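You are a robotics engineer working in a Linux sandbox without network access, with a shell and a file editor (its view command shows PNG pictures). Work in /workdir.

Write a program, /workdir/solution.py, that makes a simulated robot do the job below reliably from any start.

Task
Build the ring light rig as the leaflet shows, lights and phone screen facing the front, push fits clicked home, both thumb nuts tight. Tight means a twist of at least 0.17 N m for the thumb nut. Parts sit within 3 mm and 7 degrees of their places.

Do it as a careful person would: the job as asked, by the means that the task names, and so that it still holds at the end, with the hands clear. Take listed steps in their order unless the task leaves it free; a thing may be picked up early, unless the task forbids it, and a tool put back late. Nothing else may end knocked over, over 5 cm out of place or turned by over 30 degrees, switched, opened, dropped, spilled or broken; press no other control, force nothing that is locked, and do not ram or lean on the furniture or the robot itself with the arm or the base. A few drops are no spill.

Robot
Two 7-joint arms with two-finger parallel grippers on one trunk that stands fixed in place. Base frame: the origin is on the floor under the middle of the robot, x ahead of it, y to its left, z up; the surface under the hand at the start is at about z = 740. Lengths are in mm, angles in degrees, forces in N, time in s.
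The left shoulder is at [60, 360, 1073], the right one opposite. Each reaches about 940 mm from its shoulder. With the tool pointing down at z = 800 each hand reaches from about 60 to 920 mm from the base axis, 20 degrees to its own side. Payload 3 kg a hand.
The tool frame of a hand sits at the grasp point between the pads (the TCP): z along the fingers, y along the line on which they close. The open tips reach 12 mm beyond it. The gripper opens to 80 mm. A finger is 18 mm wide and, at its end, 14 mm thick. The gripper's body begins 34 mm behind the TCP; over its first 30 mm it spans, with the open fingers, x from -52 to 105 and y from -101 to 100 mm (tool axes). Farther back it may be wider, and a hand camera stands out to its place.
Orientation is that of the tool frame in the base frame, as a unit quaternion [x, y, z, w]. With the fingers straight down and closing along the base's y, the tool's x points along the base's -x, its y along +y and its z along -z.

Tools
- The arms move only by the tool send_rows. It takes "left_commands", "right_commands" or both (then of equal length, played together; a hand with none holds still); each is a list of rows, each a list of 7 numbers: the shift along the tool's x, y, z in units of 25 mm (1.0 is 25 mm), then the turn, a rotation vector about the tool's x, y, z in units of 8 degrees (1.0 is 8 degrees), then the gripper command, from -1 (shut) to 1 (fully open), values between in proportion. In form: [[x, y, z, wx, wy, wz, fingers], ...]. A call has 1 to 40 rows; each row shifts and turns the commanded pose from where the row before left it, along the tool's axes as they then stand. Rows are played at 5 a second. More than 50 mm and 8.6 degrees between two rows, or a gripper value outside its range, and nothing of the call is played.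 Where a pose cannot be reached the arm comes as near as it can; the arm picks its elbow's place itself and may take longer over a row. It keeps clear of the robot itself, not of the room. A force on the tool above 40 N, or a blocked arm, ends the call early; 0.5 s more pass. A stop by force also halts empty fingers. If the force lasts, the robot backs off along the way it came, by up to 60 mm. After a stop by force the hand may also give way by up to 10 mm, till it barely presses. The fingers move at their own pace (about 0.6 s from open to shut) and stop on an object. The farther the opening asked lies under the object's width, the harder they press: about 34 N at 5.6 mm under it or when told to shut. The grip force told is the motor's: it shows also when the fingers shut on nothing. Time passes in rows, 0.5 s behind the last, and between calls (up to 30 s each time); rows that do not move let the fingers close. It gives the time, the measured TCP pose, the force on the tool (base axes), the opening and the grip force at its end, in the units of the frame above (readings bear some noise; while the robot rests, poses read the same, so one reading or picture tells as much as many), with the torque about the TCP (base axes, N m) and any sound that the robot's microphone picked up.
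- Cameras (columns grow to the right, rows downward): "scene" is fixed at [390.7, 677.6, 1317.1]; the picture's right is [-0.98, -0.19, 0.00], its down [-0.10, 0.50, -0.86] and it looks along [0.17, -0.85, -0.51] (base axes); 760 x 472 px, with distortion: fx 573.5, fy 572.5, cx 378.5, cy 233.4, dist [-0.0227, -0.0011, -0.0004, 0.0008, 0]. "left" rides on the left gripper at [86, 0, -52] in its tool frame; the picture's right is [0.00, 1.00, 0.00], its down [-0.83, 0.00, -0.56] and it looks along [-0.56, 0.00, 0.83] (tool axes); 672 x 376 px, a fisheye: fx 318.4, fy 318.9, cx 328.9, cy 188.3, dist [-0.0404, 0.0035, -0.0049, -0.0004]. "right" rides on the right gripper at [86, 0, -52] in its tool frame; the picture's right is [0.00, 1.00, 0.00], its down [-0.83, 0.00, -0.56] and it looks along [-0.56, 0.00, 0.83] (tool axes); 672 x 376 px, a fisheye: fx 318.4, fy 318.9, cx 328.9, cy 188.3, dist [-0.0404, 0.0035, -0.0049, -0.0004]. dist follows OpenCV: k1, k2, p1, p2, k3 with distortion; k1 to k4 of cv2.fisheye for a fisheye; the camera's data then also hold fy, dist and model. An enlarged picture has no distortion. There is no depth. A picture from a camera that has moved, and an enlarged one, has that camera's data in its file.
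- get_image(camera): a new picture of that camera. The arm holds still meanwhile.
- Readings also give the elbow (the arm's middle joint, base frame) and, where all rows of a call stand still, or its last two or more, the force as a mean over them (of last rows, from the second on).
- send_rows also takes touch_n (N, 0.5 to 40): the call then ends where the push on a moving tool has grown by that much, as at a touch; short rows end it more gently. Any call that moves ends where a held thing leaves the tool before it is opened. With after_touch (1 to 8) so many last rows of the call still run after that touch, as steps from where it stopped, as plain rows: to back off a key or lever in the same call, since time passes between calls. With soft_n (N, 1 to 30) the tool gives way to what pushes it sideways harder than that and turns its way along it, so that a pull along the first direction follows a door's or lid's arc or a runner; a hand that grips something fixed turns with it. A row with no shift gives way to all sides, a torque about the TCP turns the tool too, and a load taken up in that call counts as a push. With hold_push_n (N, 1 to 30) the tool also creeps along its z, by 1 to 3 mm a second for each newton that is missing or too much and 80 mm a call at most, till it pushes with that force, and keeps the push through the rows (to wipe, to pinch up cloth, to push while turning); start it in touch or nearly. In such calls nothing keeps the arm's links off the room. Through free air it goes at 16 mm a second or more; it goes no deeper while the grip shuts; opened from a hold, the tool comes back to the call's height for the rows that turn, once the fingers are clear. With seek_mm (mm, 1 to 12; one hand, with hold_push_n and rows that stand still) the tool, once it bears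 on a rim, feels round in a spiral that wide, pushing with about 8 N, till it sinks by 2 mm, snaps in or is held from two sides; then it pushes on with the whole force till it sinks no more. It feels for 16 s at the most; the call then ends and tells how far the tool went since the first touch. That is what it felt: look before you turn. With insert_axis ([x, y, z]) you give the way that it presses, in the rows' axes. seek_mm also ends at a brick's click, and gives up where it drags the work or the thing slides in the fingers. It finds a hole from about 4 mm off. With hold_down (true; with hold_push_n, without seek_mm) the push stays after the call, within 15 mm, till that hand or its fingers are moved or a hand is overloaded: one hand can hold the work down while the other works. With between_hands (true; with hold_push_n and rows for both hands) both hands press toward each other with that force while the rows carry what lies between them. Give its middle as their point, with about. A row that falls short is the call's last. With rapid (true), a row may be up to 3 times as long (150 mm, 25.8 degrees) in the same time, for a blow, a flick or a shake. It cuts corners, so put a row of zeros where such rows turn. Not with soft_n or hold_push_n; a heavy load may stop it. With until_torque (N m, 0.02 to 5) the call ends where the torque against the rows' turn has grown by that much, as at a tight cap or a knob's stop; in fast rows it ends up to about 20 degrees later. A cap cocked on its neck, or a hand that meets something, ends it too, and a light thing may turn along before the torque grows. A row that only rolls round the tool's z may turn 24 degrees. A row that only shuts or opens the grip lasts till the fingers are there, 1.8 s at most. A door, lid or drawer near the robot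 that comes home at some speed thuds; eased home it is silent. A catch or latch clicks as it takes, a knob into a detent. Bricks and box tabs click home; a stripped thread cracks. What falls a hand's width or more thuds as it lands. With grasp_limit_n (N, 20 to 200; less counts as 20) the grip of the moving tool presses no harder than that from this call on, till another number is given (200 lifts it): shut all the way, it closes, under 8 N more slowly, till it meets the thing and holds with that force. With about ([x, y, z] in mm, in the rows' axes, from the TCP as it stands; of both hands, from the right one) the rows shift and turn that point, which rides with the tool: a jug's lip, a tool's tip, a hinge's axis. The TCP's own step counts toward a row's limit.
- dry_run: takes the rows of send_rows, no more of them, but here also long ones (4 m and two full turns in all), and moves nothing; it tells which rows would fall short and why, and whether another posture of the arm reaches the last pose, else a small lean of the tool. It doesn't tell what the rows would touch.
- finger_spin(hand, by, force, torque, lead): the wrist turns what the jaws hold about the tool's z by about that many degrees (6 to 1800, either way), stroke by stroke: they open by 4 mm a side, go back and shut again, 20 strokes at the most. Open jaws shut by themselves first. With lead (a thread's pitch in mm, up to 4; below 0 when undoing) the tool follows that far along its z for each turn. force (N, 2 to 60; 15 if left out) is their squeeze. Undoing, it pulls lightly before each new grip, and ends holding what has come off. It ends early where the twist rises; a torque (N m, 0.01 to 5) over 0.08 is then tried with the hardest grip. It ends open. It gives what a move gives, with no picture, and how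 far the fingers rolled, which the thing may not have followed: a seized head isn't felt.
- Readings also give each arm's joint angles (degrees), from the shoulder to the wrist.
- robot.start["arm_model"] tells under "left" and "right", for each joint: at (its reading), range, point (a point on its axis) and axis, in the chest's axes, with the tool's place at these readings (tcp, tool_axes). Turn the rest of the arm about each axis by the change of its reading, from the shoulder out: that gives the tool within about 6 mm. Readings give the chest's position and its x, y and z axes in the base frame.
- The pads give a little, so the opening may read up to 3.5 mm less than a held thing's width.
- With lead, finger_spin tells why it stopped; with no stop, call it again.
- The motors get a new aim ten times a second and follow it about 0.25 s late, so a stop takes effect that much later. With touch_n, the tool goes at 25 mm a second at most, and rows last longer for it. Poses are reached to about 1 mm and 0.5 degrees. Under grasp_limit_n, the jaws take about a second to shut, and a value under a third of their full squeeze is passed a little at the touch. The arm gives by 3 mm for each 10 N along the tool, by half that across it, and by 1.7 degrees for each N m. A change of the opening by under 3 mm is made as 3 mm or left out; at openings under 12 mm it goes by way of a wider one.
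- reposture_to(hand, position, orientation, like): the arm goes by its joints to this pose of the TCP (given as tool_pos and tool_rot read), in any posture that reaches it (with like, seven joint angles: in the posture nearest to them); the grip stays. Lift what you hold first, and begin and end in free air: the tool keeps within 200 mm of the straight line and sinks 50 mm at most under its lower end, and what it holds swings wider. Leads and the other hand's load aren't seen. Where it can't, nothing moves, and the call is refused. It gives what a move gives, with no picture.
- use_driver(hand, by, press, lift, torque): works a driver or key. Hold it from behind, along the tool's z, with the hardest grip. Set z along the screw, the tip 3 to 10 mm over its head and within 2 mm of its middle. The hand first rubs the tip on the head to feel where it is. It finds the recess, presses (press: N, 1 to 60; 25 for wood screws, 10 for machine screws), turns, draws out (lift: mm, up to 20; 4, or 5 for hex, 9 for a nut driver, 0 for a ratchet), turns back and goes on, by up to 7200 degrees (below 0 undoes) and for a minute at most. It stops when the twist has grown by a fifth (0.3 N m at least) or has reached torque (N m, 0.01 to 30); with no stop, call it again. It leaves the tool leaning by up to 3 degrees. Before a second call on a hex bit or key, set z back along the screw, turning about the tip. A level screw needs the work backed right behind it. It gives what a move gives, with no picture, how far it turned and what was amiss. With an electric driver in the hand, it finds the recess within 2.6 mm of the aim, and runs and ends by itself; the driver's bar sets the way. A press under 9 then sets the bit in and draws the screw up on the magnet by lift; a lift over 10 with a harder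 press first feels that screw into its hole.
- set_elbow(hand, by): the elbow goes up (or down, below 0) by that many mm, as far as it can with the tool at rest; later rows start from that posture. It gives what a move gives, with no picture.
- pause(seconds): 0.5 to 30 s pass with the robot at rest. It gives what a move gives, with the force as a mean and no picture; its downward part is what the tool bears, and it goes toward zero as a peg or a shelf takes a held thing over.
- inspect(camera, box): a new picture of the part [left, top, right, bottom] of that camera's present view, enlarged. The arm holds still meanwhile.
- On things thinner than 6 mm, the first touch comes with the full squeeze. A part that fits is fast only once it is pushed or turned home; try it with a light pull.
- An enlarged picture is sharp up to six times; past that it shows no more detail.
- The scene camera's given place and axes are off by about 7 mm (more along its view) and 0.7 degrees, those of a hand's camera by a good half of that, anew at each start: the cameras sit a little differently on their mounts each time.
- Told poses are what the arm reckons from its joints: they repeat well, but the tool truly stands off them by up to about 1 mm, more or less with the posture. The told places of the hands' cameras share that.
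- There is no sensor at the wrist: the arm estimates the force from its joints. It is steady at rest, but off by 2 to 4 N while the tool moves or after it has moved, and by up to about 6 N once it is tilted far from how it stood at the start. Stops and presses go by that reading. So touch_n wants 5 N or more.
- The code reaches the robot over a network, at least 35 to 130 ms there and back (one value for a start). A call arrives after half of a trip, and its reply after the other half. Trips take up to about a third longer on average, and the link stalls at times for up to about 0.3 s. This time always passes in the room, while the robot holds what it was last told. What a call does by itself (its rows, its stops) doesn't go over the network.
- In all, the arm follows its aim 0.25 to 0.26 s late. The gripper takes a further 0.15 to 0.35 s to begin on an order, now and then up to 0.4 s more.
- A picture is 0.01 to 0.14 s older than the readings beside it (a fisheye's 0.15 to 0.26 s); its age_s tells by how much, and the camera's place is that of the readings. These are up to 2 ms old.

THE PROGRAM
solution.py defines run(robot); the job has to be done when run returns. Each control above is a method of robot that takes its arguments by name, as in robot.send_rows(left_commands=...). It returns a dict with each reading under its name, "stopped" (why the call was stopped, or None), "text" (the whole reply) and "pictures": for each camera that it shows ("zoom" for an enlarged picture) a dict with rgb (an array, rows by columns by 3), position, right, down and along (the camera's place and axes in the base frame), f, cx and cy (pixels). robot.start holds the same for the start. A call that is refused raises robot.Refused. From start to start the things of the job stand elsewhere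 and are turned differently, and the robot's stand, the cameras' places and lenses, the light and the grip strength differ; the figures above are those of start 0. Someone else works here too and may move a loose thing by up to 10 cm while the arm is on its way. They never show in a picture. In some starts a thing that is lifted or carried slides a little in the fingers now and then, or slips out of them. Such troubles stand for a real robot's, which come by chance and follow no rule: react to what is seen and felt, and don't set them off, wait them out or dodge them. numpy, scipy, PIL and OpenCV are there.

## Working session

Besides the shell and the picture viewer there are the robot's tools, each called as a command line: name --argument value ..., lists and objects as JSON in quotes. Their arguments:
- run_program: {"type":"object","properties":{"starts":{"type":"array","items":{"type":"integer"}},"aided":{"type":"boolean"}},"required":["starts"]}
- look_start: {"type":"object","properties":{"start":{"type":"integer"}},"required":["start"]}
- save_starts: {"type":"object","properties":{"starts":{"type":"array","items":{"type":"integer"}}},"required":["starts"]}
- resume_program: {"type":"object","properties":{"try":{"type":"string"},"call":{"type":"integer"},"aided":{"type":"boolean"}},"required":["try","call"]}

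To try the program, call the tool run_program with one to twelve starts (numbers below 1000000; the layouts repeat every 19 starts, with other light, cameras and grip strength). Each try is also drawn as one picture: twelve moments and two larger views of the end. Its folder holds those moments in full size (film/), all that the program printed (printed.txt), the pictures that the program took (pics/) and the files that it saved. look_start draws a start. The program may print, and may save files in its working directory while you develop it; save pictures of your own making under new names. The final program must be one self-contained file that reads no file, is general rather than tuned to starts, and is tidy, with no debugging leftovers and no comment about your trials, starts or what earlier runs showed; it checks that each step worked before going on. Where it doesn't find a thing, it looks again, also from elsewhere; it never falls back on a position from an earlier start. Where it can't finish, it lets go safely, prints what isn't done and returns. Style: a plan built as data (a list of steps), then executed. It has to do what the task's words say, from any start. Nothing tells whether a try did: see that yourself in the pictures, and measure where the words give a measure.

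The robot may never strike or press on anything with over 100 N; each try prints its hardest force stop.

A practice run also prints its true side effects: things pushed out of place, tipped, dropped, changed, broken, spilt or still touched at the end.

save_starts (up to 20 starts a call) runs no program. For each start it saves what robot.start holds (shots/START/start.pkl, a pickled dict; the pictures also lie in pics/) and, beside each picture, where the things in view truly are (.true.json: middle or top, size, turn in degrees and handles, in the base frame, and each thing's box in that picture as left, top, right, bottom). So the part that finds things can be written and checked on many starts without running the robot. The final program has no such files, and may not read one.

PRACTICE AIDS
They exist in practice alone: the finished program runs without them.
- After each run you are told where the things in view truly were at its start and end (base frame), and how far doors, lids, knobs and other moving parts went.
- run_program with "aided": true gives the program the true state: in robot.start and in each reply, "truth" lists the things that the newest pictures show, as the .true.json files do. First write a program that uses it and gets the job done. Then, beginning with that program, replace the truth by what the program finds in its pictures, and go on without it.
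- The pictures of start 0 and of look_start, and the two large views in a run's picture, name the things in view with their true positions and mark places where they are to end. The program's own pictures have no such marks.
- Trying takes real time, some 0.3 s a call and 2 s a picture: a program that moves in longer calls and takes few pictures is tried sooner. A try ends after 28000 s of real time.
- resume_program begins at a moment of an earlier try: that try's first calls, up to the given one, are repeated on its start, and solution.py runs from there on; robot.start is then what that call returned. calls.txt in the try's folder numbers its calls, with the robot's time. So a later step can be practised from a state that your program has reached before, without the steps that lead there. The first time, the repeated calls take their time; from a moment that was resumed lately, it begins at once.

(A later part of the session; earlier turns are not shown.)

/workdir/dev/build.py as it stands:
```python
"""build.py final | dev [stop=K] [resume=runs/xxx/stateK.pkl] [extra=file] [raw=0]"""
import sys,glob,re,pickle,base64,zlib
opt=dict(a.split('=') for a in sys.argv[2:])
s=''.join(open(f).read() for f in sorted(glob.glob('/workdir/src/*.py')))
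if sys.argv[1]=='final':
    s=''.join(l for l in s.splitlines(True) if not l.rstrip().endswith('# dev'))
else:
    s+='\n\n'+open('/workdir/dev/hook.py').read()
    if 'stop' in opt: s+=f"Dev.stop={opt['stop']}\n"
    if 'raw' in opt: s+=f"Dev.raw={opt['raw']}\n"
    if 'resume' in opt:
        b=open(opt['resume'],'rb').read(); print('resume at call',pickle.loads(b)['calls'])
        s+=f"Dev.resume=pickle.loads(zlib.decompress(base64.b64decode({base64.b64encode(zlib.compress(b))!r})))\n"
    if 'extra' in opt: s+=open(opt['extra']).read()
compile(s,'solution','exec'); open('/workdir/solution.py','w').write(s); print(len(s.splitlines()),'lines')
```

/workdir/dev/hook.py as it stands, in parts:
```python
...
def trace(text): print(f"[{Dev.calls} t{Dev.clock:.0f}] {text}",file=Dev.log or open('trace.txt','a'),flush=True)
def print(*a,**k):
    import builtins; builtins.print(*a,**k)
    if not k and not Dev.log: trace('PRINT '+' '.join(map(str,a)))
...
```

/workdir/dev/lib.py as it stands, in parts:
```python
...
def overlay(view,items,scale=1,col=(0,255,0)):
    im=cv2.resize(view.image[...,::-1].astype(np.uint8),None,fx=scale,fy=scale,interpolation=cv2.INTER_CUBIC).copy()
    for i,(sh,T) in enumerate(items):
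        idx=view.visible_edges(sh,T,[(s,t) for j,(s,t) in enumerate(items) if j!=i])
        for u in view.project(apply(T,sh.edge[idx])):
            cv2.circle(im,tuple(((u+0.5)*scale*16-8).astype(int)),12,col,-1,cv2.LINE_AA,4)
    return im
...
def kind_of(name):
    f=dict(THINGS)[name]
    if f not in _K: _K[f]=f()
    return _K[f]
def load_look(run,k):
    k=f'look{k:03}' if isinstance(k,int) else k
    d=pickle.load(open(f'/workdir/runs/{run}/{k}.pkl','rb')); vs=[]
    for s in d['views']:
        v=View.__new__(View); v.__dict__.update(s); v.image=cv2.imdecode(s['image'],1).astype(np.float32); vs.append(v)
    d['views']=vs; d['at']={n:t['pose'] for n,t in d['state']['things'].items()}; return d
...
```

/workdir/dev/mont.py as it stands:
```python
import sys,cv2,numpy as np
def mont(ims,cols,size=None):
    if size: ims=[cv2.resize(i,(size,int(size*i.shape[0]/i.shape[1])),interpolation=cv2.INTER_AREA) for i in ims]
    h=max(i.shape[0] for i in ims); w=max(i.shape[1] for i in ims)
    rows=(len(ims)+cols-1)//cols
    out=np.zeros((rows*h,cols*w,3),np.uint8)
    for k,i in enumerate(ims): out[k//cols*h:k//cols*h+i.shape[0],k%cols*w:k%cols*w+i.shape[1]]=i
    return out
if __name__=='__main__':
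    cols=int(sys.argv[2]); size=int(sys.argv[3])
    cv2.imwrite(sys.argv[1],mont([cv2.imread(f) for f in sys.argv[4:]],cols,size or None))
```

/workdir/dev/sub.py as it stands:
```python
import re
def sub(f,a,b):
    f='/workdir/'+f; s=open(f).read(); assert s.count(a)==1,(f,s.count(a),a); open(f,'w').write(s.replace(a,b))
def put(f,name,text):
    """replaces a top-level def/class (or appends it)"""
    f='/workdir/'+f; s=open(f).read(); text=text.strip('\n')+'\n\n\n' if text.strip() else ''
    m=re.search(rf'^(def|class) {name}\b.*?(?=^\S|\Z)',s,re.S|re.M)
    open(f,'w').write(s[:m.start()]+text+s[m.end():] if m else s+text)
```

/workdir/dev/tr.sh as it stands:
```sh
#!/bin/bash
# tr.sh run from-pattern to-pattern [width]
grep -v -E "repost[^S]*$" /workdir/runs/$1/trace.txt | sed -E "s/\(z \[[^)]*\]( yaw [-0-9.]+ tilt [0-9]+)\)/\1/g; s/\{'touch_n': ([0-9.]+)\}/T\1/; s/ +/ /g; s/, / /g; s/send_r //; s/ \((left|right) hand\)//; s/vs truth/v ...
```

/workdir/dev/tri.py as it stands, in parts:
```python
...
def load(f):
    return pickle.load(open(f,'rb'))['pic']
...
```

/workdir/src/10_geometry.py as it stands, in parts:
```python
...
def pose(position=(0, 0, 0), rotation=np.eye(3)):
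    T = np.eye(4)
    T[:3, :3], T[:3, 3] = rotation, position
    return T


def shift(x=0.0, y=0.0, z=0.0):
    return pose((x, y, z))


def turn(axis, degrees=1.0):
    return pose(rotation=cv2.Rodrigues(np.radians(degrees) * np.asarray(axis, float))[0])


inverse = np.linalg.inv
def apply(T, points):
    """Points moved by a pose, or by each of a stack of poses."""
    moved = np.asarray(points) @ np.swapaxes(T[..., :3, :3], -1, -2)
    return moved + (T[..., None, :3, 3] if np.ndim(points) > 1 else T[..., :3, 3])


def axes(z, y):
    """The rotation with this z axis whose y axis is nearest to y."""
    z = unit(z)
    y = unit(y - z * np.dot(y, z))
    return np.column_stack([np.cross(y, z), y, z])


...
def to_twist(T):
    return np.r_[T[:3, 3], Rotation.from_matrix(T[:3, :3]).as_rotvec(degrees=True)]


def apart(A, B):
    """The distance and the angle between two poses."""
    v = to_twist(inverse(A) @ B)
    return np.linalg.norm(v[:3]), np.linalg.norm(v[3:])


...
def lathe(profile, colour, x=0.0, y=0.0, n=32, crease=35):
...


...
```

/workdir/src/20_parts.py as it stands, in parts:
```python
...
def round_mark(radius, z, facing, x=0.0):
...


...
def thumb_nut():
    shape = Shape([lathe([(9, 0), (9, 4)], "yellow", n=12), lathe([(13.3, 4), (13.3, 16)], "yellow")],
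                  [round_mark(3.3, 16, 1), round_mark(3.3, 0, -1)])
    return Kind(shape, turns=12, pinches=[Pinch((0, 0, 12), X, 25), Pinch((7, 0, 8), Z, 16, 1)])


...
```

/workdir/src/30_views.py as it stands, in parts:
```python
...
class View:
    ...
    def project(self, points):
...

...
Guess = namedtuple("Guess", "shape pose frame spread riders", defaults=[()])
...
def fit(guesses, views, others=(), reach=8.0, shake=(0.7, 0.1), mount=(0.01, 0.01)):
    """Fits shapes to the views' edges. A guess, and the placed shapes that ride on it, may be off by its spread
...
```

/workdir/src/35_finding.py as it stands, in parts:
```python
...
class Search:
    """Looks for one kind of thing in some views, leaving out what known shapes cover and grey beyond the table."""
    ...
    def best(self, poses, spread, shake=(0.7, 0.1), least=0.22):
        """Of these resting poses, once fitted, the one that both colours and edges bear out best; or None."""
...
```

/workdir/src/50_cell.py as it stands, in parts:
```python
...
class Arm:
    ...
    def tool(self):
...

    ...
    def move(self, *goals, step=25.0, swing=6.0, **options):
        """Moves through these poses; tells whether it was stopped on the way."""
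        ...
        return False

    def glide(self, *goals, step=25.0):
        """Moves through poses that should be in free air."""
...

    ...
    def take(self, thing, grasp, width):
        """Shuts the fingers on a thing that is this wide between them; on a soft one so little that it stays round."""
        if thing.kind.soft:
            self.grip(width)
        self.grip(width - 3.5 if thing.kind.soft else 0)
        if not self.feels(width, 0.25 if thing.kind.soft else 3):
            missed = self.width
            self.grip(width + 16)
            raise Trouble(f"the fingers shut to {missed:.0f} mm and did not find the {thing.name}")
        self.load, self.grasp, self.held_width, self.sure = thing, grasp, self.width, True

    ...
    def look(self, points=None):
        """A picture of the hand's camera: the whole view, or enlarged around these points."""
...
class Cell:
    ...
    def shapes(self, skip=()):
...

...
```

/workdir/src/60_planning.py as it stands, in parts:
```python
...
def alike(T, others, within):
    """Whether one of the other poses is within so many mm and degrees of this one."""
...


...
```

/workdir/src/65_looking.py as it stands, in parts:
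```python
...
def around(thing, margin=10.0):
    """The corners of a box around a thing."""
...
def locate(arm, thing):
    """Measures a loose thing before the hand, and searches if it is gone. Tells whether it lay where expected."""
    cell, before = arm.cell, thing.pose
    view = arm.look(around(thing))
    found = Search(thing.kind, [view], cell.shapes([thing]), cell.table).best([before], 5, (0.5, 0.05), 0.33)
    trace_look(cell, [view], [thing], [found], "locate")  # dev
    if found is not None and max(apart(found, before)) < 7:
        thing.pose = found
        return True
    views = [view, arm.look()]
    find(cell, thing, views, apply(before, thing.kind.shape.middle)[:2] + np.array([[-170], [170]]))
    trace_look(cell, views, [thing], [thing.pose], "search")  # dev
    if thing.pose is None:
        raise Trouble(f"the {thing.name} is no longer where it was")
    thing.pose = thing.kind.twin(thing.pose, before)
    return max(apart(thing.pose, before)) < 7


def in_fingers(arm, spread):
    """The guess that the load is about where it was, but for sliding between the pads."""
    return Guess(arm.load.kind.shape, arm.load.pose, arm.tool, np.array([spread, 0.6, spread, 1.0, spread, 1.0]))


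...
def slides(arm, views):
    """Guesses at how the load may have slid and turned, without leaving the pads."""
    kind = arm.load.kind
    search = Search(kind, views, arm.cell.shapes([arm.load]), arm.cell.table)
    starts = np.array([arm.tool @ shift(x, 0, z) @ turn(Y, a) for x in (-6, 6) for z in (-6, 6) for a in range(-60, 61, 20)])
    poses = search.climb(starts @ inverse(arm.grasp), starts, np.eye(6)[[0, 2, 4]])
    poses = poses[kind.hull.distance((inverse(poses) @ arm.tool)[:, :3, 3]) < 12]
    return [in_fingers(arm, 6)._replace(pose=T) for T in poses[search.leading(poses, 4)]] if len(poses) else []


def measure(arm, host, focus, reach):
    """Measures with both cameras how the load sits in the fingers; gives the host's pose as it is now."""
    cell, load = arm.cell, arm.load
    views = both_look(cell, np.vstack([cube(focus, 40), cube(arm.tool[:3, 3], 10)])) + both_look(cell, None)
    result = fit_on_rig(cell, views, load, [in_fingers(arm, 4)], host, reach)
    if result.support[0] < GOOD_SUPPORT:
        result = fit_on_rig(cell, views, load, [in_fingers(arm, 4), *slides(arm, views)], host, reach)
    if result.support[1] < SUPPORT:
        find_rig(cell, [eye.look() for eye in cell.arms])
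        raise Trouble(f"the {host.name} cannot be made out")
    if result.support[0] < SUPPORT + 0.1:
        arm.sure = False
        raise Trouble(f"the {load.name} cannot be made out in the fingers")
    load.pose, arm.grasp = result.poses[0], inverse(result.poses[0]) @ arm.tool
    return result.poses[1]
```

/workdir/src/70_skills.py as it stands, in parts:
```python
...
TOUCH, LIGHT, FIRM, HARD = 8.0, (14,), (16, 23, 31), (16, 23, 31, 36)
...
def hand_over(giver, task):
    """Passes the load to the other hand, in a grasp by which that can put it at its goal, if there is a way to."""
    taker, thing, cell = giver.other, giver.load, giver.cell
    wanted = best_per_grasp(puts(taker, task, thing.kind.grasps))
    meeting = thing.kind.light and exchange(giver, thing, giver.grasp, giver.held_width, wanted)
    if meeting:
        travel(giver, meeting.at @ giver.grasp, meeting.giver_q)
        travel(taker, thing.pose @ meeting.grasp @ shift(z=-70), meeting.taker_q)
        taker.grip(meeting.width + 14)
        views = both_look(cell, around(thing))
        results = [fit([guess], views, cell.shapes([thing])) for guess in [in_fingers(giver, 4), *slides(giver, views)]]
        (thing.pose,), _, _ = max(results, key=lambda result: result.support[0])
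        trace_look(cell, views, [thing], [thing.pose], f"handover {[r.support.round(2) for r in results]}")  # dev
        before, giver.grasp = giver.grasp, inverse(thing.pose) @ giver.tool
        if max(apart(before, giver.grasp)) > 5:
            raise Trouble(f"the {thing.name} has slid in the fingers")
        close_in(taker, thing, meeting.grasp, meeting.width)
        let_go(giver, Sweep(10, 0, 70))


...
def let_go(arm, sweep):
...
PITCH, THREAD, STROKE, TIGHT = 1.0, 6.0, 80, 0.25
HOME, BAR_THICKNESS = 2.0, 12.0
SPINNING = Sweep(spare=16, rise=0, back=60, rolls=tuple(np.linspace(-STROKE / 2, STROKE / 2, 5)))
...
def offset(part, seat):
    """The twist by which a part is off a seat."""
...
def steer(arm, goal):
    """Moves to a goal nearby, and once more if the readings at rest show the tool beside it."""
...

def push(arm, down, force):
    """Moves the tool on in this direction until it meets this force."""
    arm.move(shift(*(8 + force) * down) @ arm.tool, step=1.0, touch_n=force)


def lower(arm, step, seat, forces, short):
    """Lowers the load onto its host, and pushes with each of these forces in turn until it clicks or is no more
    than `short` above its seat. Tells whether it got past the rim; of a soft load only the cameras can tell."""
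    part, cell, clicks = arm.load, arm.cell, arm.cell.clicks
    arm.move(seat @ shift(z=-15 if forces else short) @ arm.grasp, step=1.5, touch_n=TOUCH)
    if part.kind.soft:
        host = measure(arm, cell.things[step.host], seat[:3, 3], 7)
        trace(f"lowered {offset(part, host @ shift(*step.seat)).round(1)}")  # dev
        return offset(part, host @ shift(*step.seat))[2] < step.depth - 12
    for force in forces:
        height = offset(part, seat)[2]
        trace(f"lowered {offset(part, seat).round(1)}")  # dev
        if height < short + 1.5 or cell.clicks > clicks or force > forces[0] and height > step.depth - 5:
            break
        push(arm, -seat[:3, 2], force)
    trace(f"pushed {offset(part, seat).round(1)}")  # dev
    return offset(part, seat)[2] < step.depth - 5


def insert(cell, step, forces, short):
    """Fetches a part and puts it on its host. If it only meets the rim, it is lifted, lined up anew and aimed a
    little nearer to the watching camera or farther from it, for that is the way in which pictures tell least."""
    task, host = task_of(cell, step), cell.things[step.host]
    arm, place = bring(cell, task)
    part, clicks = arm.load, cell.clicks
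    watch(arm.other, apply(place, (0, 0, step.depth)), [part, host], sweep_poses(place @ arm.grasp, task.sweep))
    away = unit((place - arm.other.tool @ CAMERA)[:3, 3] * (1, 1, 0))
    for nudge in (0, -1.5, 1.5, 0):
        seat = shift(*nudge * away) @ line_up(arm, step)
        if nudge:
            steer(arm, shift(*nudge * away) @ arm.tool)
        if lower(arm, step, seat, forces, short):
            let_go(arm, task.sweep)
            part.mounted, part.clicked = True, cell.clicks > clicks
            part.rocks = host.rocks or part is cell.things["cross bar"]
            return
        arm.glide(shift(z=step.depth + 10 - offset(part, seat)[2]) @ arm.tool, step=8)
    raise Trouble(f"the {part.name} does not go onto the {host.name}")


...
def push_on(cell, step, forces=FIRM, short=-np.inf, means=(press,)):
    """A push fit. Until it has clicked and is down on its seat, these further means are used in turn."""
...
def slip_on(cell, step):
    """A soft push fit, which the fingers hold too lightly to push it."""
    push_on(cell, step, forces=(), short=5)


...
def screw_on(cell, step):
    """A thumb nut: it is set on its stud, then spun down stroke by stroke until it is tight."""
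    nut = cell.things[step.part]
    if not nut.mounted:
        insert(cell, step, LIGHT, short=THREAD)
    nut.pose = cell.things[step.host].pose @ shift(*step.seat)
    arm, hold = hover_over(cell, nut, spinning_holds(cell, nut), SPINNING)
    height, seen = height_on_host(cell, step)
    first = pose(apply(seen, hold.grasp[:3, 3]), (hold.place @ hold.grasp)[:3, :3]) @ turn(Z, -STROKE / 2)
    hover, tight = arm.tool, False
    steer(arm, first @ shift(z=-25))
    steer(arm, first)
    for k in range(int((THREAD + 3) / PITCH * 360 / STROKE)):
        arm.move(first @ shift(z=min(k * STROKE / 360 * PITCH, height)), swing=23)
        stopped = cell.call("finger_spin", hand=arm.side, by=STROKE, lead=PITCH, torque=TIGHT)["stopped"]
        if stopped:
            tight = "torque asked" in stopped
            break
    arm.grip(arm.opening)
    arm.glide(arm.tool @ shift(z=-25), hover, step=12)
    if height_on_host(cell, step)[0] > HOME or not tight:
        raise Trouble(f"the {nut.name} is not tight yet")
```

```bash
cd /workdir && grep -H -E "(locate|search): (first|second) thumb" runs/0{16,24}_start*/trace.txt | cut -c1-170; cat > /tmp/t.py <<'E'
import sys,re,subprocess; sys.path.insert(0,'dev')
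from lib import *
import lib
for line in subprocess.getoutput('grep -H -E "(locate): (first|second) thumb" runs/0*_start*/trace.txt').splitlines():
    run=line.split('/')[1]; k=int(re.search(r'#(\d+)',line)[1])
    try: d=load_look(run,k)
    except Exception as e: continue
    name=d['things'][0]; kind=kind_of(name); T=d['at'][name]
    if T is None: continue
    known=[(kind_of(n).hull,P) for n,P in d['at'].items() if P is not None and n!=name]
    s=Search(kind,d['views'],known,d['state']['table'])
    m=pose(kind.shape.middle); F=T@m@turn(X,180)@inverse(m)
    print(run,k,line.split('tilt')[-1]); lib.DEBUG=True
    s.best([T,F],5,(0.5,0.05),0.33)
E
python3 /tmp/t.py
```

```text
runs/016_start1/trace.txt:[172 t320] #21 locate: first thumb nut [ 552.6 -212.5  748. ] vs truth [0.6 0.5 0. ] (z [740.0, 756.0] yaw 33.0 tilt 0)
runs/016_start1/trace.txt:[274 t646] #26 locate: second thumb nut  NONE
runs/016_start1/trace.txt:[275 t646] #27 search: second thumb nut [ 615.7 -247.4  748. ] vs truth [1.7 1.6 0. ] (z [740.0, 756.0] yaw -134.0 tilt 0)
runs/016_start1/trace.txt:[279 t652] #28 locate: second thumb nut [ 614.6 -248.4  748. ] vs truth [0.6 0.6 0. ] (z [740.0, 756.0] yaw -134.0 tilt 0)
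runs/024_start0/trace.txt:[245 t393] #25 locate: first thumb nut [ 512.9 -170.4  748. ] vs truth [-0.1  0.6  0. ] (z [740.0, 756.0] yaw -102.0 tilt 0)
runs/024_start0/trace.txt:[369 t764] #31 locate: second thumb nut [ 470.4 -266.6  748. ] vs truth [-0.6  0.4  0. ] (z [740.0, 756.0] yaw 29.0 tilt 0)
runs/024_start2/trace.txt:[240 t386] #25 locate: first thumb nut [ 537.3 -225.4  748. ] vs truth [-1.7  0.6  0. ] (z [740.0, 756.0] yaw -50.0 tilt 0)
runs/024_start2/trace.txt:[351 t716] #30 locate: second thumb nut [ 427.  -227.4  748. ] vs truth [-1.   0.6  0. ] (z [740.0, 756.0] yaw -82.0 tilt 0)
runs/024_start3/trace.txt:[187 t327] #21 locate: first thumb nut [ 540.7 -260.7  748. ] vs truth [0.7 0.3 0. ] (z [740.0, 756.0] yaw -155.0 tilt 0)
runs/024_start3/trace.txt:[212 t373] #23 locate: first thumb nut [ 572.4 -259.6  748. ] vs truth [-0.6 -0.6  0. ] (z [740.0, 756.0] yaw -49.0 tilt 180)
runs/024_start3/trace.txt:[648 t2048] #38 locate: second thumb nut [653.6 -93.  748. ] vs truth [0.6 1.  0. ] (z [740.0, 756.0] yaw -8.0 tilt 0)
runs/024_start5/trace.txt:[190 t323] #21 locate: first thumb nut [ 459.9 -197.6  748. ] vs truth [-0.1  1.4  0. ] (z [740.0, 756.0] yaw 17.0 tilt 0)
runs/024_start5/trace.txt:[297 t662] #26 locate: second thumb nut [ 511.  -283.4  748. ] vs truth [-0.   1.6  0. ] (z [740.0, 756.0] yaw 36.0 tilt 0)
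014_start1 22  0)
    [ 552.74 -212.44  748.  ] [0. 0. 1.] 103 2566 0.95 0.62 996
    [ 554.59 -211.98  748.  ] [ 0.  0. -1.] 102 2515 0.95 0.25 162
014_start1 26  0)
    [ 555.37 -322.43  748.  ] [0. 0. 1.] -41 2610 0.96 0.59 923
    [ 556.59 -320.95  748.  ] [ 0.  0. -1.] -41 2527 0.95 0.25 157
015_start1 22  0)
    [ 552.89 -212.55  748.  ] [0. 0. 1.] 103 2551 0.94 0.64 1031
    [ 554.77 -211.98  748.  ] [ 0.  0. -1.] 102 2515 0.95 0.26 175
016_start1 21  0)
    [ 552.67 -212.47  748.  ] [0. 0. 1.] -68 2585 0.95 0.60 927
    [ 554.53 -211.75  748.  ] [ 0.  0. -1.] -68 2525 0.95 0.22 124
016_start1 26 runs/016_start1/trace.txt:[274 t646] #26 locate: second thumb nut  NONE
    [ 555.65 -323.97  748.  ] [0. 0. 1.] -49 -2736 -1.00 0.04 -4
    [ 556.04 -323.11  748.  ] [ 0.  0. -1.] -49 -2695 -1.00 0.04 -4
016_start1 28  0)
    [ 614.6  -248.42  748.  ] [0. 0. 1.] -96 2600 0.97 0.67 1160
    [ 617.7  -248.78  748.  ] [ 0.  0. -1.] -96 2490 0.95 0.26 174
024_start0 25  0)
    [ 512.89 -170.39  748.  ] [0. 0. 1.] -62 2620 0.96 0.58 882
    [ 514.44 -169.41  748.  ] [ 0.  0. -1.] -62 2576 0.96 0.22 128
024_start0 31  0)
    [ 470.45 -266.62  748.  ] [0. 0. 1.] 108 2600 0.95 0.59 914
    [ 472.15 -266.01  748.  ] [ 0.  0. -1.] 109 2514 0.94 0.23 137
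024_start2 25  0)
    [ 537.3  -225.36  748.  ] [0. 0. 1.] -63 2268 0.93 0.63 899
    [ 539.08 -224.5   748.  ] [ 0.  0. -1.] -63 2213 0.94 0.26 149
024_start2 30  0)
    [ 427.02 -227.37  748.  ] [0. 0. 1.] 123 2263 0.93 0.68 1049
    [ 428.68 -226.38  748.  ] [ 0.  0. -1.] 124 2234 0.94 0.30 205
024_start3 21  0)
    [ 540.73 -260.73  748.  ] [0. 0. 1.] 131 2601 0.95 0.61 982
    [ 542.15 -259.38  748.  ] [ 0.  0. -1.] 131 2541 0.94 0.23 136
024_start3 23  180)
    [ 572.36 -259.59  748.  ] [0. 0. 1.] 118 2366 0.86 0.42 421
    [ 574.01 -258.68  748.  ] [ 0.  0. -1.] 118 2475 0.91 0.46 523
024_start3 38  0)
    [653.64 -92.96 748.  ] [0. 0. 1.] -84 2128 0.88 0.66 929
    [659.95 -92.22 748.  ] [ 0.  0. -1.] -83 2049 0.89 0.25 125
024_start5 21  0)
    [ 459.87 -197.65  748.  ] [0. 0. 1.] -70 2411 0.95 0.58 799
    [ 461.68 -196.89  748.  ] [ 0.  0. -1.] -69 2366 0.96 0.25 151
024_start5 26  0)
    [ 510.95 -283.39  748.  ] [0. 0. 1.] -69 2323 0.95 0.68 1070
    [ 512.76 -282.63  748.  ] [ 0.  0. -1.] -69 2256 0.96 0.28 180
```

```bash
cd /workdir && cat > /tmp/t.py <<'E'
import sys; sys.path.insert(0,'dev')
from lib import *
ims=[]
for run,k,flip in (('024_start3',23,1),('024_start3',21,0)):
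    d=load_look(run,k); name=d['things'][0]; kind=kind_of(name); T=d['at'][name]; m=pose(kind.shape.middle)
    s=Search(kind,d['views'],[],d['state']['table']); F=s.best([T@m@turn(X,180*flip)@inverse(m)],5,(.5,.05),.2)
    v=d['views'][0]; c=v.project(apply(F,(0,0,8))).astype(int)
    cut=lambda im,s:im[s*(c[1]-130):s*(c[1]+130),s*(c[0]-130):s*(c[0]+130)]
    ims.append(np.hstack([cut(overlay(v,[],2),2),cut(overlay(v,[(kind.shape,F)],2),2)]))
cv2.imwrite('/tmp/b.png',np.vstack(ims))
E
python3 /tmp/t.py
```

```text
(no output)
```

View /tmp/b.png

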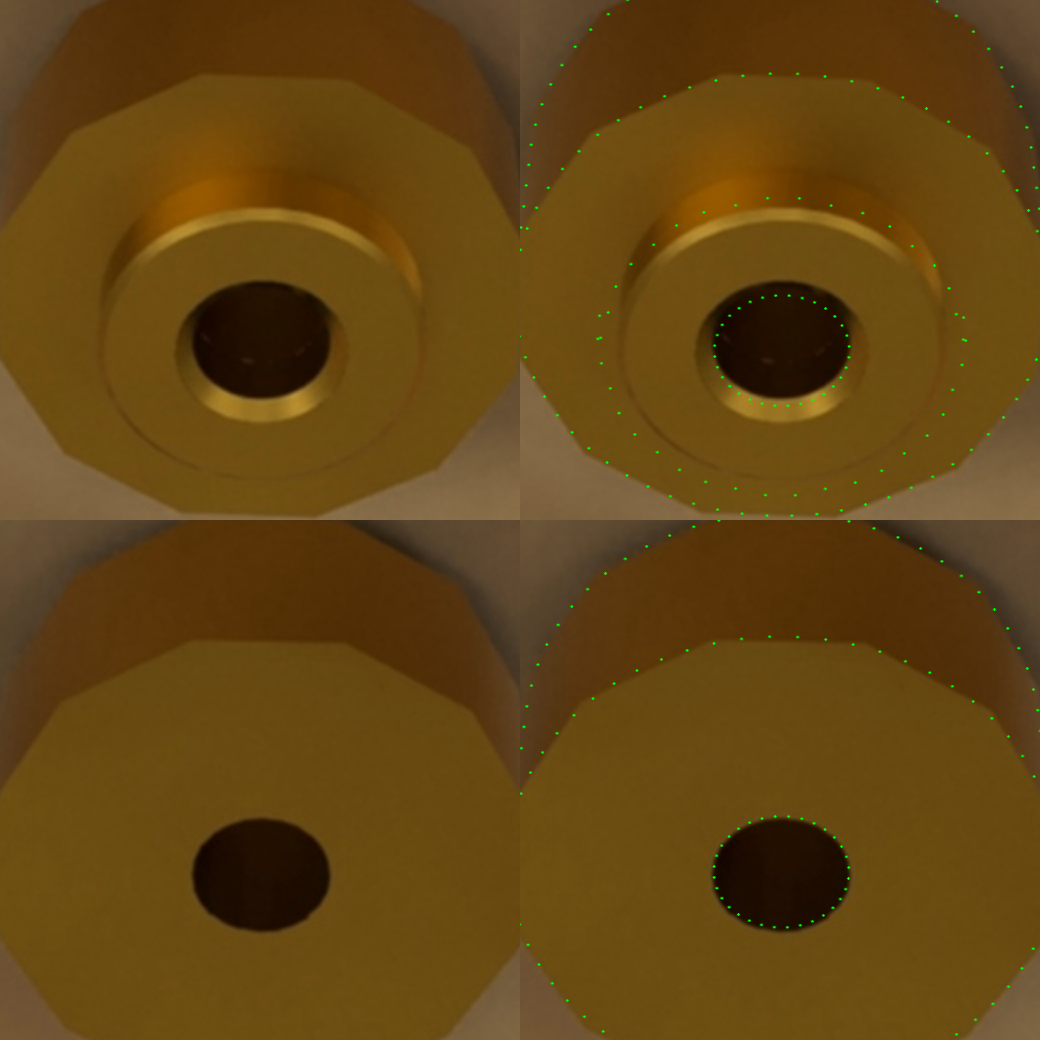

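```bash
cd /workdir && cat > /tmp/ed.py <<'E'
from sub import *
sub('src/20_parts.py','''lathe([(9, 0), (9, 4)], "yellow", n=12)''','''lathe([(7.8, 0), (7.8, 4)], "yellow")''')
sub('src/20_parts.py','''[round_mark(3.3, 16, 1), round_mark(3.3, 0, -1)]''','''[round_mark(3.3, 16, 1), round_mark(4.1, 0, -1)]''')
E
PYTHONPATH=dev python3 /tmp/ed.py; cat > /tmp/t.py <<'E'
import sys,re,subprocess; sys.path.insert(0,'dev')
from lib import *
import lib
for run,k in (('024_start3',21),('024_start3',23),('024_start3',38),('024_start2',25)):
    d=load_look(run,k)
    name=d['things'][0]; kind=kind_of(name); T=d['at'][name]
    known=[(kind_of(n).hull,P) for n,P in d['at'].items() if P is not None and n!=name]
    s=Search(kind,d['views'],known,d['state']['table'])
    m=pose(kind.shape.middle); F=T@m@turn(X,180)@inverse(m)
    print(run,k); lib.DEBUG=True
    s.best([T,F],5,(0.5,0.05),0.33)
print([r[2,:3].round(2) for r in kind.rests])
E
python3 /tmp/t.py; dev/tr.sh 024_start3 "step 6" "finger" 170 | head -50
```

```text
024_start3 21
    [ 540.73 -260.73  748.  ] [0. 0. 1.] 131 2536 0.93 0.61 957
    [ 542.15 -259.39  748.  ] [ 0.  0. -1.] 132 2635 0.97 0.24 151
024_start3 23
    [ 572.36 -259.59  748.  ] [0. 0. 1.] 118 2201 0.80 0.42 392
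    [ 573.94 -258.73  748.  ] [ 0.  0. -1.] 118 2530 0.92 0.58 866
024_start3 38
    [653.3  -92.99 748.  ] [0. 0. 1.] -84 2088 0.87 0.72 1072
    [659.61 -92.25 748.  ] [ 0.  0. -1.] -84 2073 0.89 0.24 120
024_start2 25
    [ 537.3  -225.36  748.  ] [0. 0. 1.] -63 2186 0.90 0.63 866
    [ 539.08 -224.51  748.  ] [ 0.  0. -1.] -63 2293 0.96 0.26 160
[array([-0.,  0., -1.]), array([0., 0., 1.]), array([ 0., -1.,  0.])]
[182] ===== step 6 first thumb nut (cpu 160)
[182] route right 1.0 grasp [ 0. 0. 21.] [ 0. -0. -1.] w25
[185] r 1 -> [541.1 -261.2 831.1] F[0.5 -1.1 0.6] M[0.1 -0.03 0.1] w40.9/0
[187] #21 locate: first thumb nut [ 540.7 -260.7 748. ] vs [0.7 0.3 0. ] yaw -155.0 tilt 0
[188] r 4 T8.0 -> [540.7 -260.7 760.6] F[0.4 0.0 1.9] M[0.02 0.07 0.02] w40.9/0
[189] r 1 -> [540.6 -260.7 760.6] F[0.3 0.1 1.9] M[0.01 0.06 0.02] w25.8/39
[190] r 5 -> [540.2 -260.7 801.0] F[-0.9 -0.9 -1.7] M[0.11 -0.22 -0.09] w25.8/40
[191] r repost -> [629.7 -263.8 853.3] F[0.4 -1.4 0.8] M[0.12 -0.01 -0.2] w0.0/23 dq17 STOP stopped: the held thing left the tool
```

```bash
cd /workdir && dev/tr.sh 024_start0 "step 3" "step 4" 165 | grep -v "fit \[" | head -50;  dev/tr.sh 024_start2 "step 3" "step 4" 165 | grep -E "off|lowered|pushed|STOP" | head -40
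```

```text
[86] ===== step 3 cross bar (cpu 159)
[86] route left 0.9 grasp [-28. 0. 16.] [ 0. 0. -1.] w36
[90] l 1 -> [713.5 77.5 826.1] F[-2.0 -0.4 -2.0] M[0.04 -0.24 0.01] w51.9/0
[92] #9 locate: cross bar [735.3 107.4 755.5] vs [-0.7 -0.6 -0.5] yaw 96.0 tilt 0
[93] l 4 T8.0 -> [714.4 77.5 755.7] F[-2.6 -2.7 0.1] M[0.23 -0.36 -0.04] w51.9/0
[94] l 1 -> [714.3 77.4 755.7] F[-3.8 -2.3 1.7] M[-0.02 -0.53 -0.02] w35.7/34
[95] l 5 -> [714.2 78.0 795.4] F[-0.7 -1.4 -2.9] M[0.13 -0.2 -0.17] w35.7/34
[104] cross bar off [ 2.5 -0.3 63.8 0.7 -0.2 -0.2]
[105] l 3 T8.0 -> [511.9 277.1 906.4] F[-1.4 -0.6 -1.9] M[0.16 -0.22 0.17] w35.7/34
[107] l 1 T8.0 -> [513.0 276.6 905.6] F[-1.7 -0.7 -2.8] M[0.06 -0.22 0.17] w35.7/34
[112] cross bar off [-0.3 -0.4 39.9 -0.1 -0.3 -0.1]
[113] l 1 T8.0 -> [512.6 276.7 902.6] F[-1.8 -1.3 -1.9] M[0.19 -0.25 0.04] w35.7/33
[115] l 1 T8.0 -> [513.3 275.5 902.2] F[-0.8 -0.3 -1.1] M[0.11 -0.13 0.0] w35.7/34
[117] l 35 T8.0 -> [513.7 276.0 898.3] F[-1.4 -1.4 1.2] M[0.21 -0.09 -0.04] w35.7/34 STOP row 6: touch
[117] lowered [-0.1 0.4 32.2 0. 0.3 -0.3]
[118] l 23 T14 -> [512.9 276.6 896.5] F[-1.8 -1.9 -2.6] M[0.31 -0.16 -0.04] w35.7/34 STOP row 9: touch
[118] pushed [-0.4 -0.5 30.5 -0.1 -0. -0.1]
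[119] l 2 -> [513.7 275.4 910.1] F[-1.6 -2.4 -3.3] M[0.34 -0.14 -0.09] w35.7/34
[124] cross bar off [ 0.5 1. 44. 0.2 0.1 0.1]
[125] l 1 T8.0 -> [512.3 276.4 906.2] F[-0.7 -1.9 -2.0] M[0.33 -0.12 0.02] w35.7/34
[127] l 1 T8.0 -> [513.2 276.5 905.7] F[-1.7 -2.5 -2.4] M[0.34 -0.17 0.03] w35.7/34
[132] cross bar off [-0.4 0.1 39.8 -0.2 -0.1 -0.1]
[133] l 1 T8.0 -> [512.3 276.3 902.5] F[-2.2 -3.0 -1.6] M[0.4 -0.12 0.02] w35.7/34
[135] l 1 T8.0 -> [514.2 275.8 902.5] F[-3.1 -2.3 -4.2] M[0.28 -0.26 -0.01] w35.7/34
[137] l 1 T8.0 -> [513.4 274.4 903.1] F[-1.9 -1.1 -3.7] M[0.18 -0.16 -0.04] w35.7/34
[139] l 35 T8.0 -> [513.2 274.7 898.4] F[-1.5 0.2 1.1] M[0.05 -0.09 -0.07] w35.7/34 STOP row 6: touch
[139] lowered [ 0.6 -0.7 32.2 0.2 0.2 -0.1]
[140] l 23 T14 -> [513.2 275.0 898.1] F[-2.0 -0.5 0.1] M[0.12 -0.25 0.0] w35.7/34 STOP row 8: touch
[140] pushed [ 0.4 -0.9 32. 0.2 -0.1 -0.2]
[141] l 2 -> [513.3 274.8 910.8] F[0.6 -0.3 -4.3] M[0.09 0.08 -0.12] w35.7/34
[146] cross bar off [ 1.2 0.6 44.4 0.2 -0.1 -0.2]
[147] l 1 T8.0 -> [513.1 275.8 905.5] F[-0.7 -0.8 -2.7] M[0.17 -0.12 0.07] w35.7/34
[149] l 1 T8.0 -> [513.0 276.2 906.3] F[-1.5 -1.4 -2.1] M[0.26 -0.32 0.02] w35.7/34
[154] cross bar off [ 0.2 -0.1 40.3 -0.2 -0.2 -0.3]
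[155] l 1 T8.0 -> [512.9 275.8 902.7] F[-1.6 -1.1 -1.2] M[0.2 -0.21 0.04] w35.7/34
[157] l 1 T8.0 -> [512.2 277.5 902.6] F[0.1 -1.6 -1.9] M[0.25 -0.03 -0.05] w35.7/34
[159] l 1 T8.0 -> [512.3 277.4 902.6] F[0.1 -1.6 -2.0] M[0.26 -0.03 -0.06] w35.7/34
[161] l 35 T8.0 -> [512.0 277.2 865.9] F[-1.1 -2.1 1.2] M[0.2 -0.26 0.12] w35.7/34 STOP row 28: touch
[161] lowered [-0. 0.2 -0.2 -0. 0.1 0. ]
[161] pushed [-0. 0.2 -0.2 -0. 0.1 0. ]
[162] l 1 -> [512.0 277.2 865.8] F[-1.9 -2.1 0.9] M[0.24 -0.28 0.09] w47.7/0
[163] l 5 -> [511.4 276.9 925.6] F[-0.2 0.1 -0.3] M[0.11 -0.16 -0.19] w47.7/0
[168] cross bar sits [-0.3 -0.3 -0.3 0.2 0. 0. ]
[104] cross bar off [ 0.2 -1.7 63.3 -0.3 0.4 -0.1]
[110] cross bar off [ 0.1 -0.2 39.9 -0.2 0. -0.2]
[113] l 35 T8.0 -> [502.5 258.4 897.6] F[-1.3 0.5 0.6] M[0.03 0.02 0.01] w35.5/38 STOP row 7: touch
[113] lowered [ 0. -0.1 31.3 0.1 -0.2 0.2]
[114] l 23 T14 -> [502.6 258.5 897.4] F[0.1 0.5 0.1] M[0.0 0.15 0.05] w35.5/38 STOP row 7: touch
[114] pushed [-0.1 -0.3 31.3 -0. -0.5 -0.2]
[120] cross bar off [-0.1 0.2 43.7 -0. 0.1 0.2]
[128] cross bar off [ 0.9 0.5 39.7 -0. -0.2 0.3]
[135] l 35 T8.0 -> [502.8 257.5 898.2] F[-1.1 0.9 -0.5] M[-0.07 0.02 0.18] w35.5/39 STOP row 7: touch
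[135] lowered [-0.2 -0.6 31.7 -0.1 -0.1 -0.3]
[136] l 22 T14 -> [502.8 257.8 897.7] F[0.0 0.5 -0.3] M[-0.07 0.01 0.21] w35.5/39 STOP row 8: touch
[136] pushed [-0.3 -0.8 31.4 0.1 -0.6 -0.5]
[142] cross bar off [ 0.8 -0.1 43.9 0. -0.2 0.1]
[148] cross bar off [ 0.5 -0.1 40. 0.1 -0.1 -0.4]
[155] l 35 T8.0 -> [502.8 258.7 866.3] F[-0.9 -1.0 0.3] M[0.03 -0.07 0.01] w35.5/38 STOP row 27: touch
[155] lowered [ 0.7 0.9 0. -0.1 -0.2 -0. ]
[155] pushed [ 0.7 0.9 0. -0.1 -0.2 -0. ]
```

```bash
cd /workdir && cat > /tmp/ed.py <<'E'
from sub import *
put('src/65_looking.py','in_fingers','''
def in_fingers(arm, spread, T=None):
    """The guess that the load is about at this pose, or where it was, but for sliding between the pads.
    The pose of a soft load includes how the pads squash it."""
    kind, T = arm.load.kind, arm.load.pose if T is None else T
    squash = np.diag([1, min((arm.width + 0.7) / kind.pinches[0].width, 1) if kind.soft else 1, 1, 1])
    return Guess(kind.shape, arm.tool @ squash @ inverse(arm.tool) @ T, arm.tool, np.array([spread, 0.6, spread, 1, spread, 1]))


def unsquashed(T):
    return pose(T[:3, 3], axes(T[:3, 2], T[:3, 1]))
''')
sub('src/65_looking.py','in_fingers(arm, 6)._replace(pose=T)','in_fingers(arm, 6, T)')
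sub('src/65_looking.py','''    load.pose, arm.grasp = result.poses[0], inverse(result.poses[0]) @ arm.tool
''','''    load.pose = unsquashed(result.poses[0])
    arm.grasp = inverse(load.pose) @ arm.tool
''')
sub('src/70_skills.py','''        (thing.pose,), _, _ = max(results, key=lambda result: result.support[0])
''','''        thing.pose = unsquashed(max(results, key=lambda result: result.support[0]).poses[0])
''')
sub('src/65_looking.py','''    view = arm.look(around(thing))
    found = Search(thing.kind, [view], cell.shapes([thing]), cell.table).best([before], 5, (0.5, 0.05), 0.33)
''','''    view, middle = arm.look(around(thing)), pose(thing.kind.shape.middle)
    turned_over = [before @ middle @ turn(X, 180) @ inverse(middle)] * thing.kind.round
    found = Search(thing.kind, [view], cell.shapes([thing]), cell.table).best([before, *turned_over], 5, (0.5, 0.05), 0.33)
''')
sub('src/65_looking.py','''    if found is not None and max(apart(found, before)) < 7:
        thing.pose = found
        return True
''','''    if found is not None and alike(found, [before, *turned_over], 7):
        thing.pose = found
        return alike(found, [before], 7)
''')
sub('src/65_looking.py','''    return max(apart(thing.pose, before)) < 7
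''','''    return alike(thing.pose, [before], 7)
''')
sub('src/50_cell.py','width - 3.5 if thing.kind.soft','width - 3.8 if thing.kind.soft')
put('src/70_skills.py','push','''
def push(arm, down, force):
    """Moves the tool on in this direction until it meets this force."""
    arm.move(shift(*(8 + force) * down) @ arm.tool, step=1.0, touch_n=force)


def seek(arm, down):
    """Feels round on a rim, pressing lightly in this direction, until the load sinks in."""
    arm.move(arm.tool, hold_push_n=TOUCH, seek_mm=3, insert_axis=(down @ arm.tool[:3, :3]).tolist())
''')
put('src/70_skills.py','lower','''
def lower(arm, step, seat, forces, short):
    """Lowers the load onto its host, and pushes with each of these forces in turn until it clicks or is no more
    than `short` above its seat. Tells whether it got past the rim; of a soft load only the cameras can tell."""
    part, cell, clicks, rim = arm.load, arm.cell, arm.cell.clicks, step.depth - 5
    arm.move(seat @ shift(z=-DEEPEST if forces else short) @ arm.grasp, step=1.5, touch_n=TOUCH)
    if part.kind.soft:
        off = offset(part, measure(arm, cell.things[step.host], seat[:3, 3], 7) @ shift(*step.seat))
        trace(f"lowered {off.round(1)}")  # dev
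        return off[2] < rim and np.linalg.norm(off[3:]) < 12
    if forces and offset(part, seat)[2] > rim:
        trace(f"on the rim {offset(part, seat).round(1)}")  # dev
        seek(arm, -seat[:3, 2])
        trace(cell.reading['text'][:300])  # dev
    for force in forces:
        height = offset(part, seat)[2]
        trace(f"lowered {offset(part, seat).round(1)}")  # dev
        if height < max(short + 1.5, -DEEPEST) or cell.clicks > clicks or force > forces[0] and height > rim:
            break
        push(arm, -seat[:3, 2], force)
    trace(f"pushed {offset(part, seat).round(1)}")  # dev
    return offset(part, seat)[2] < rim
''')
sub('src/70_skills.py','''        if lower(arm, step, seat, forces, short):
            let_go(arm, task.sweep)
            part.mounted, part.clicked = True, cell.clicks > clicks
            part.rocks = host.rocks or part is cell.things["cross bar"]
            return
        arm.glide(shift(z=step.depth + 10 - offset(part, seat)[2]) @ arm.tool, step=8)
''','''        above = shift(z=8) @ arm.tool
        try:
            entered = lower(arm, step, seat, forces, short)
        except Trouble:
            arm.move(above, step=8)
            raise
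        if entered:
            part.mounted, part.clicked = True, cell.clicks > clicks
            part.rocks = host.rocks or part is cell.things["cross bar"]
            let_go(arm, task.sweep)
            return
        arm.glide(above, step=8)
''')
sub('src/70_skills.py','HOME, BAR_THICKNESS = 2.0, 12.0','HOME, DEEPEST, BAR_THICKNESS = 2.0, 15.0, 12.0')
sub('src/70_skills.py','''    """A soft push fit, which the fingers hold too lightly to push it."""
    push_on(cell, step, forces=(), short=5)''','''    """A soft push fit. Squashed in the fingers it would jam, so it is let go as soon as it is well over the rim."""
    push_on(cell, step, forces=(), short=step.depth - 10)''')
sub('src/70_skills.py','''        arm.move(first @ shift(z=min(k * STROKE / 360 * PITCH, height)), swing=23)
''','''        back = arm.tool @ turn(Z, to_twist(inverse(arm.tool) @ first)[5])
        arm.move(back, first @ shift(z=min(k * STROKE / 360 * PITCH, height)), swing=23)
''')
E
PYTHONPATH=dev python3 /tmp/ed.py; cat > /tmp/extra.py <<'E'
_line_up=line_up
def line_up(arm,step):
    seat=_line_up(arm,step)
    if step.part!='foam windshield':
        d=shift(1.5,-1.5,0); steer(arm,d@arm.tool); seat=d@seat
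    return seat
E
python3 dev/build.py dev resume=runs/024_start0/state3.pkl stop=5 extra=/tmp/extra.py
```

```text
resume at call 86
2311 lines
```

resume_program --try "024_start0" --call 86 --aided true

```text
start 0: the program ran to its end; ended at 403 s after 154 calls; force stops 0; side effects: none; picture: runs/025_start0/film.png
truly, at the start (base frame, mm): weighted base middle [657.0, -228.0, 761.0], turned 176.0 degrees; cross bar middle [736.0, 108.0, 756.0], turned 96.0 degrees; microphone holder middle [618.0, 104.0, 756.0], turned 28.0 degrees; fill light middle [469.0, 69.0, 766.0], turned -107.0 degrees; pink phone middle [807.0, -416.0, 823.0], turned -121.0 degrees; square column middle [486.0, -412.0, 802.0], turned -116.0 degrees; thumb nut middle [513.0, -171.0, 748.0], turned -102.0 degrees; thumb nut middle [471.0, -267.0, 748.0], turned 29.0 degrees; microphone middle [811.0, -160.0, 751.0], turned -176.0 degrees; foam windshield middle [590.0, -104.0, 758.0], turned 126.0 degrees; ring light middle [603.0, -602.0, 752.0], turned -56.0 degrees; phone cradle middle [638.0, -390.0, 753.0], turned 110.0 degrees
truly, at the end (base frame, mm): weighted base middle [495.0, 252.0, 761.0], turned -105.0 degrees; cross bar middle [482.0, 255.0, 866.0], turned -105.0 degrees; microphone holder middle [530.0, 344.0, 884.0], turned -105.0 degrees; fill light middle [479.0, 148.0, 883.0], turned -105.0 degrees; pink phone middle [807.0, -416.0, 823.0], turned -121.0 degrees; square column middle [505.0, 249.0, 822.0], turned -15.0 degrees; thumb nut middle [513.0, -171.0, 748.0], turned -102.0 degrees; thumb nut middle [471.0, -267.0, 748.0], turned 29.0 degrees; microphone middle [811.0, -160.0, 751.0], turned -176.0 degrees; foam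 windshield middle [590.0, -104.0, 758.0], turned 126.0 degrees; ring light middle [603.0, -602.0, 752.0], turned -56.0 degrees; phone cradle middle [638.0, -390.0, 753.0], turned 110.0 degrees
fill light: the fill light sits askew
```

```bash
cd /workdir && dev/tr.sh 025_start0 "step 3" "zzzz" 260 | grep -v -E "fit \[" | grep -E -A3 "rim|sits|=====" | cut -c1-330 | head -70
```

```text
[86] ===== step 3 cross bar (cpu 1)
[86] ===== step 3 cross bar (cpu 1)
[86] route left 0.9 grasp [-28. 0. 16.] [ 0. 0. -1.] w36
[90] l 1 -> [713.5 77.6 826.4] F[-2.0 -0.7 -2.5] M[0.13 -0.19 0.01] w51.9/0
[92] #9 locate: cross bar [735.4 107.3 755.5] vs [-0.6 -0.7 -0.5] yaw 96.0 tilt 0
--
[117] on the rim [ 0.5 -0.5 32.5 -0.2 0.3 -0.2]
[118] l 1 {'hold_push_n': 8.0 'seek_mm': 3 'insert_axis': [0.007658593663227833 -0.006965922943362455 0.999946409494353]} -> [513.1 276.6 865.6] F[-1.2 -2.6 -1.6] M[0.29 -0.17 0.11] w35.7/34 STOP row 1: it sank and bears again or is held from two sides
[118] clock: 245.7
left_tool_pos: [513.1 276.6 865.6]
--
[125] cross bar sits [ 0.2 0.1 -0.3 0.1 0. -1. ]
[125] ===== step 4 microphone holder (cpu 6)
[125] route left 0.7 grasp [-56. 0. 25.] [ 0. 0. -1.] w30
[130] l 1 -> [594.4 92.3 835.0] F[-2.6 -0.8 -0.1] M[0.13 -0.27 0.14] w47.7/0
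[132] #13 locate: microphone holder [617.9 104.7 756. ] vs [-0.1 0.7 0. ] yaw 28.0 tilt 0
--
[160] on the rim [-0.8 -0.4 15.8 0.1 -0.5 0. ]
[161] l 1 {'hold_push_n': 8.0 'seek_mm': 3 'insert_axis': [0.01570507826442964 -0.005580270353751143 0.9998610959025692]} -> [537.1 372.4 881.7] F[2.2 -2.6 1.7] M[0.14 -0.18 0.2] w27.7/34 STOP row 1: it sank and bears again or is held from two sides
[161] clock: 309.1
left_tool_pos: [537.1 372.4 881.7]
--
[168] microphone holder sits [ 0.8 -0.7 -0.1 0.3 0.2 -0.5]
[168] ===== step 5 fill light (cpu 13)
[168] route right 0.2 grasp [50. 0. 36.] [-0.3 0. -1. ] w26
[171] r 1 -> [455.2 37.1 843.6] F[0.4 -0.7 -0.8] M[0.1 -0.14 0.07] w42.0/0
[173] #17 locate: fill light [468.1 70.2 766. ] vs [-0.9 1.2 0. ] yaw -107.0 tilt 0
--
[206] fill light sits [0.2 0.8 2.6 8.7 0.2 1.3]
[206] PRINT fill light: the fill light sits askew
[206] route left 1.1 grasp [50. 0. 36.] [ 0. 0. -1.] w26
[210] l 1 -> [457.8 129.9 962.6] F[-0.1 0.1 -1.3] M[-0.03 0.08 0.02] w42.7/0
[212] #21 locate: fill light [474.4 146. 884.5] vs [-0.6 -1. -0.5] yaw -104.0 tilt 9
--
[240] fill light sits [-0.6 0.9 0. 0.2 0.1 0.1]
```

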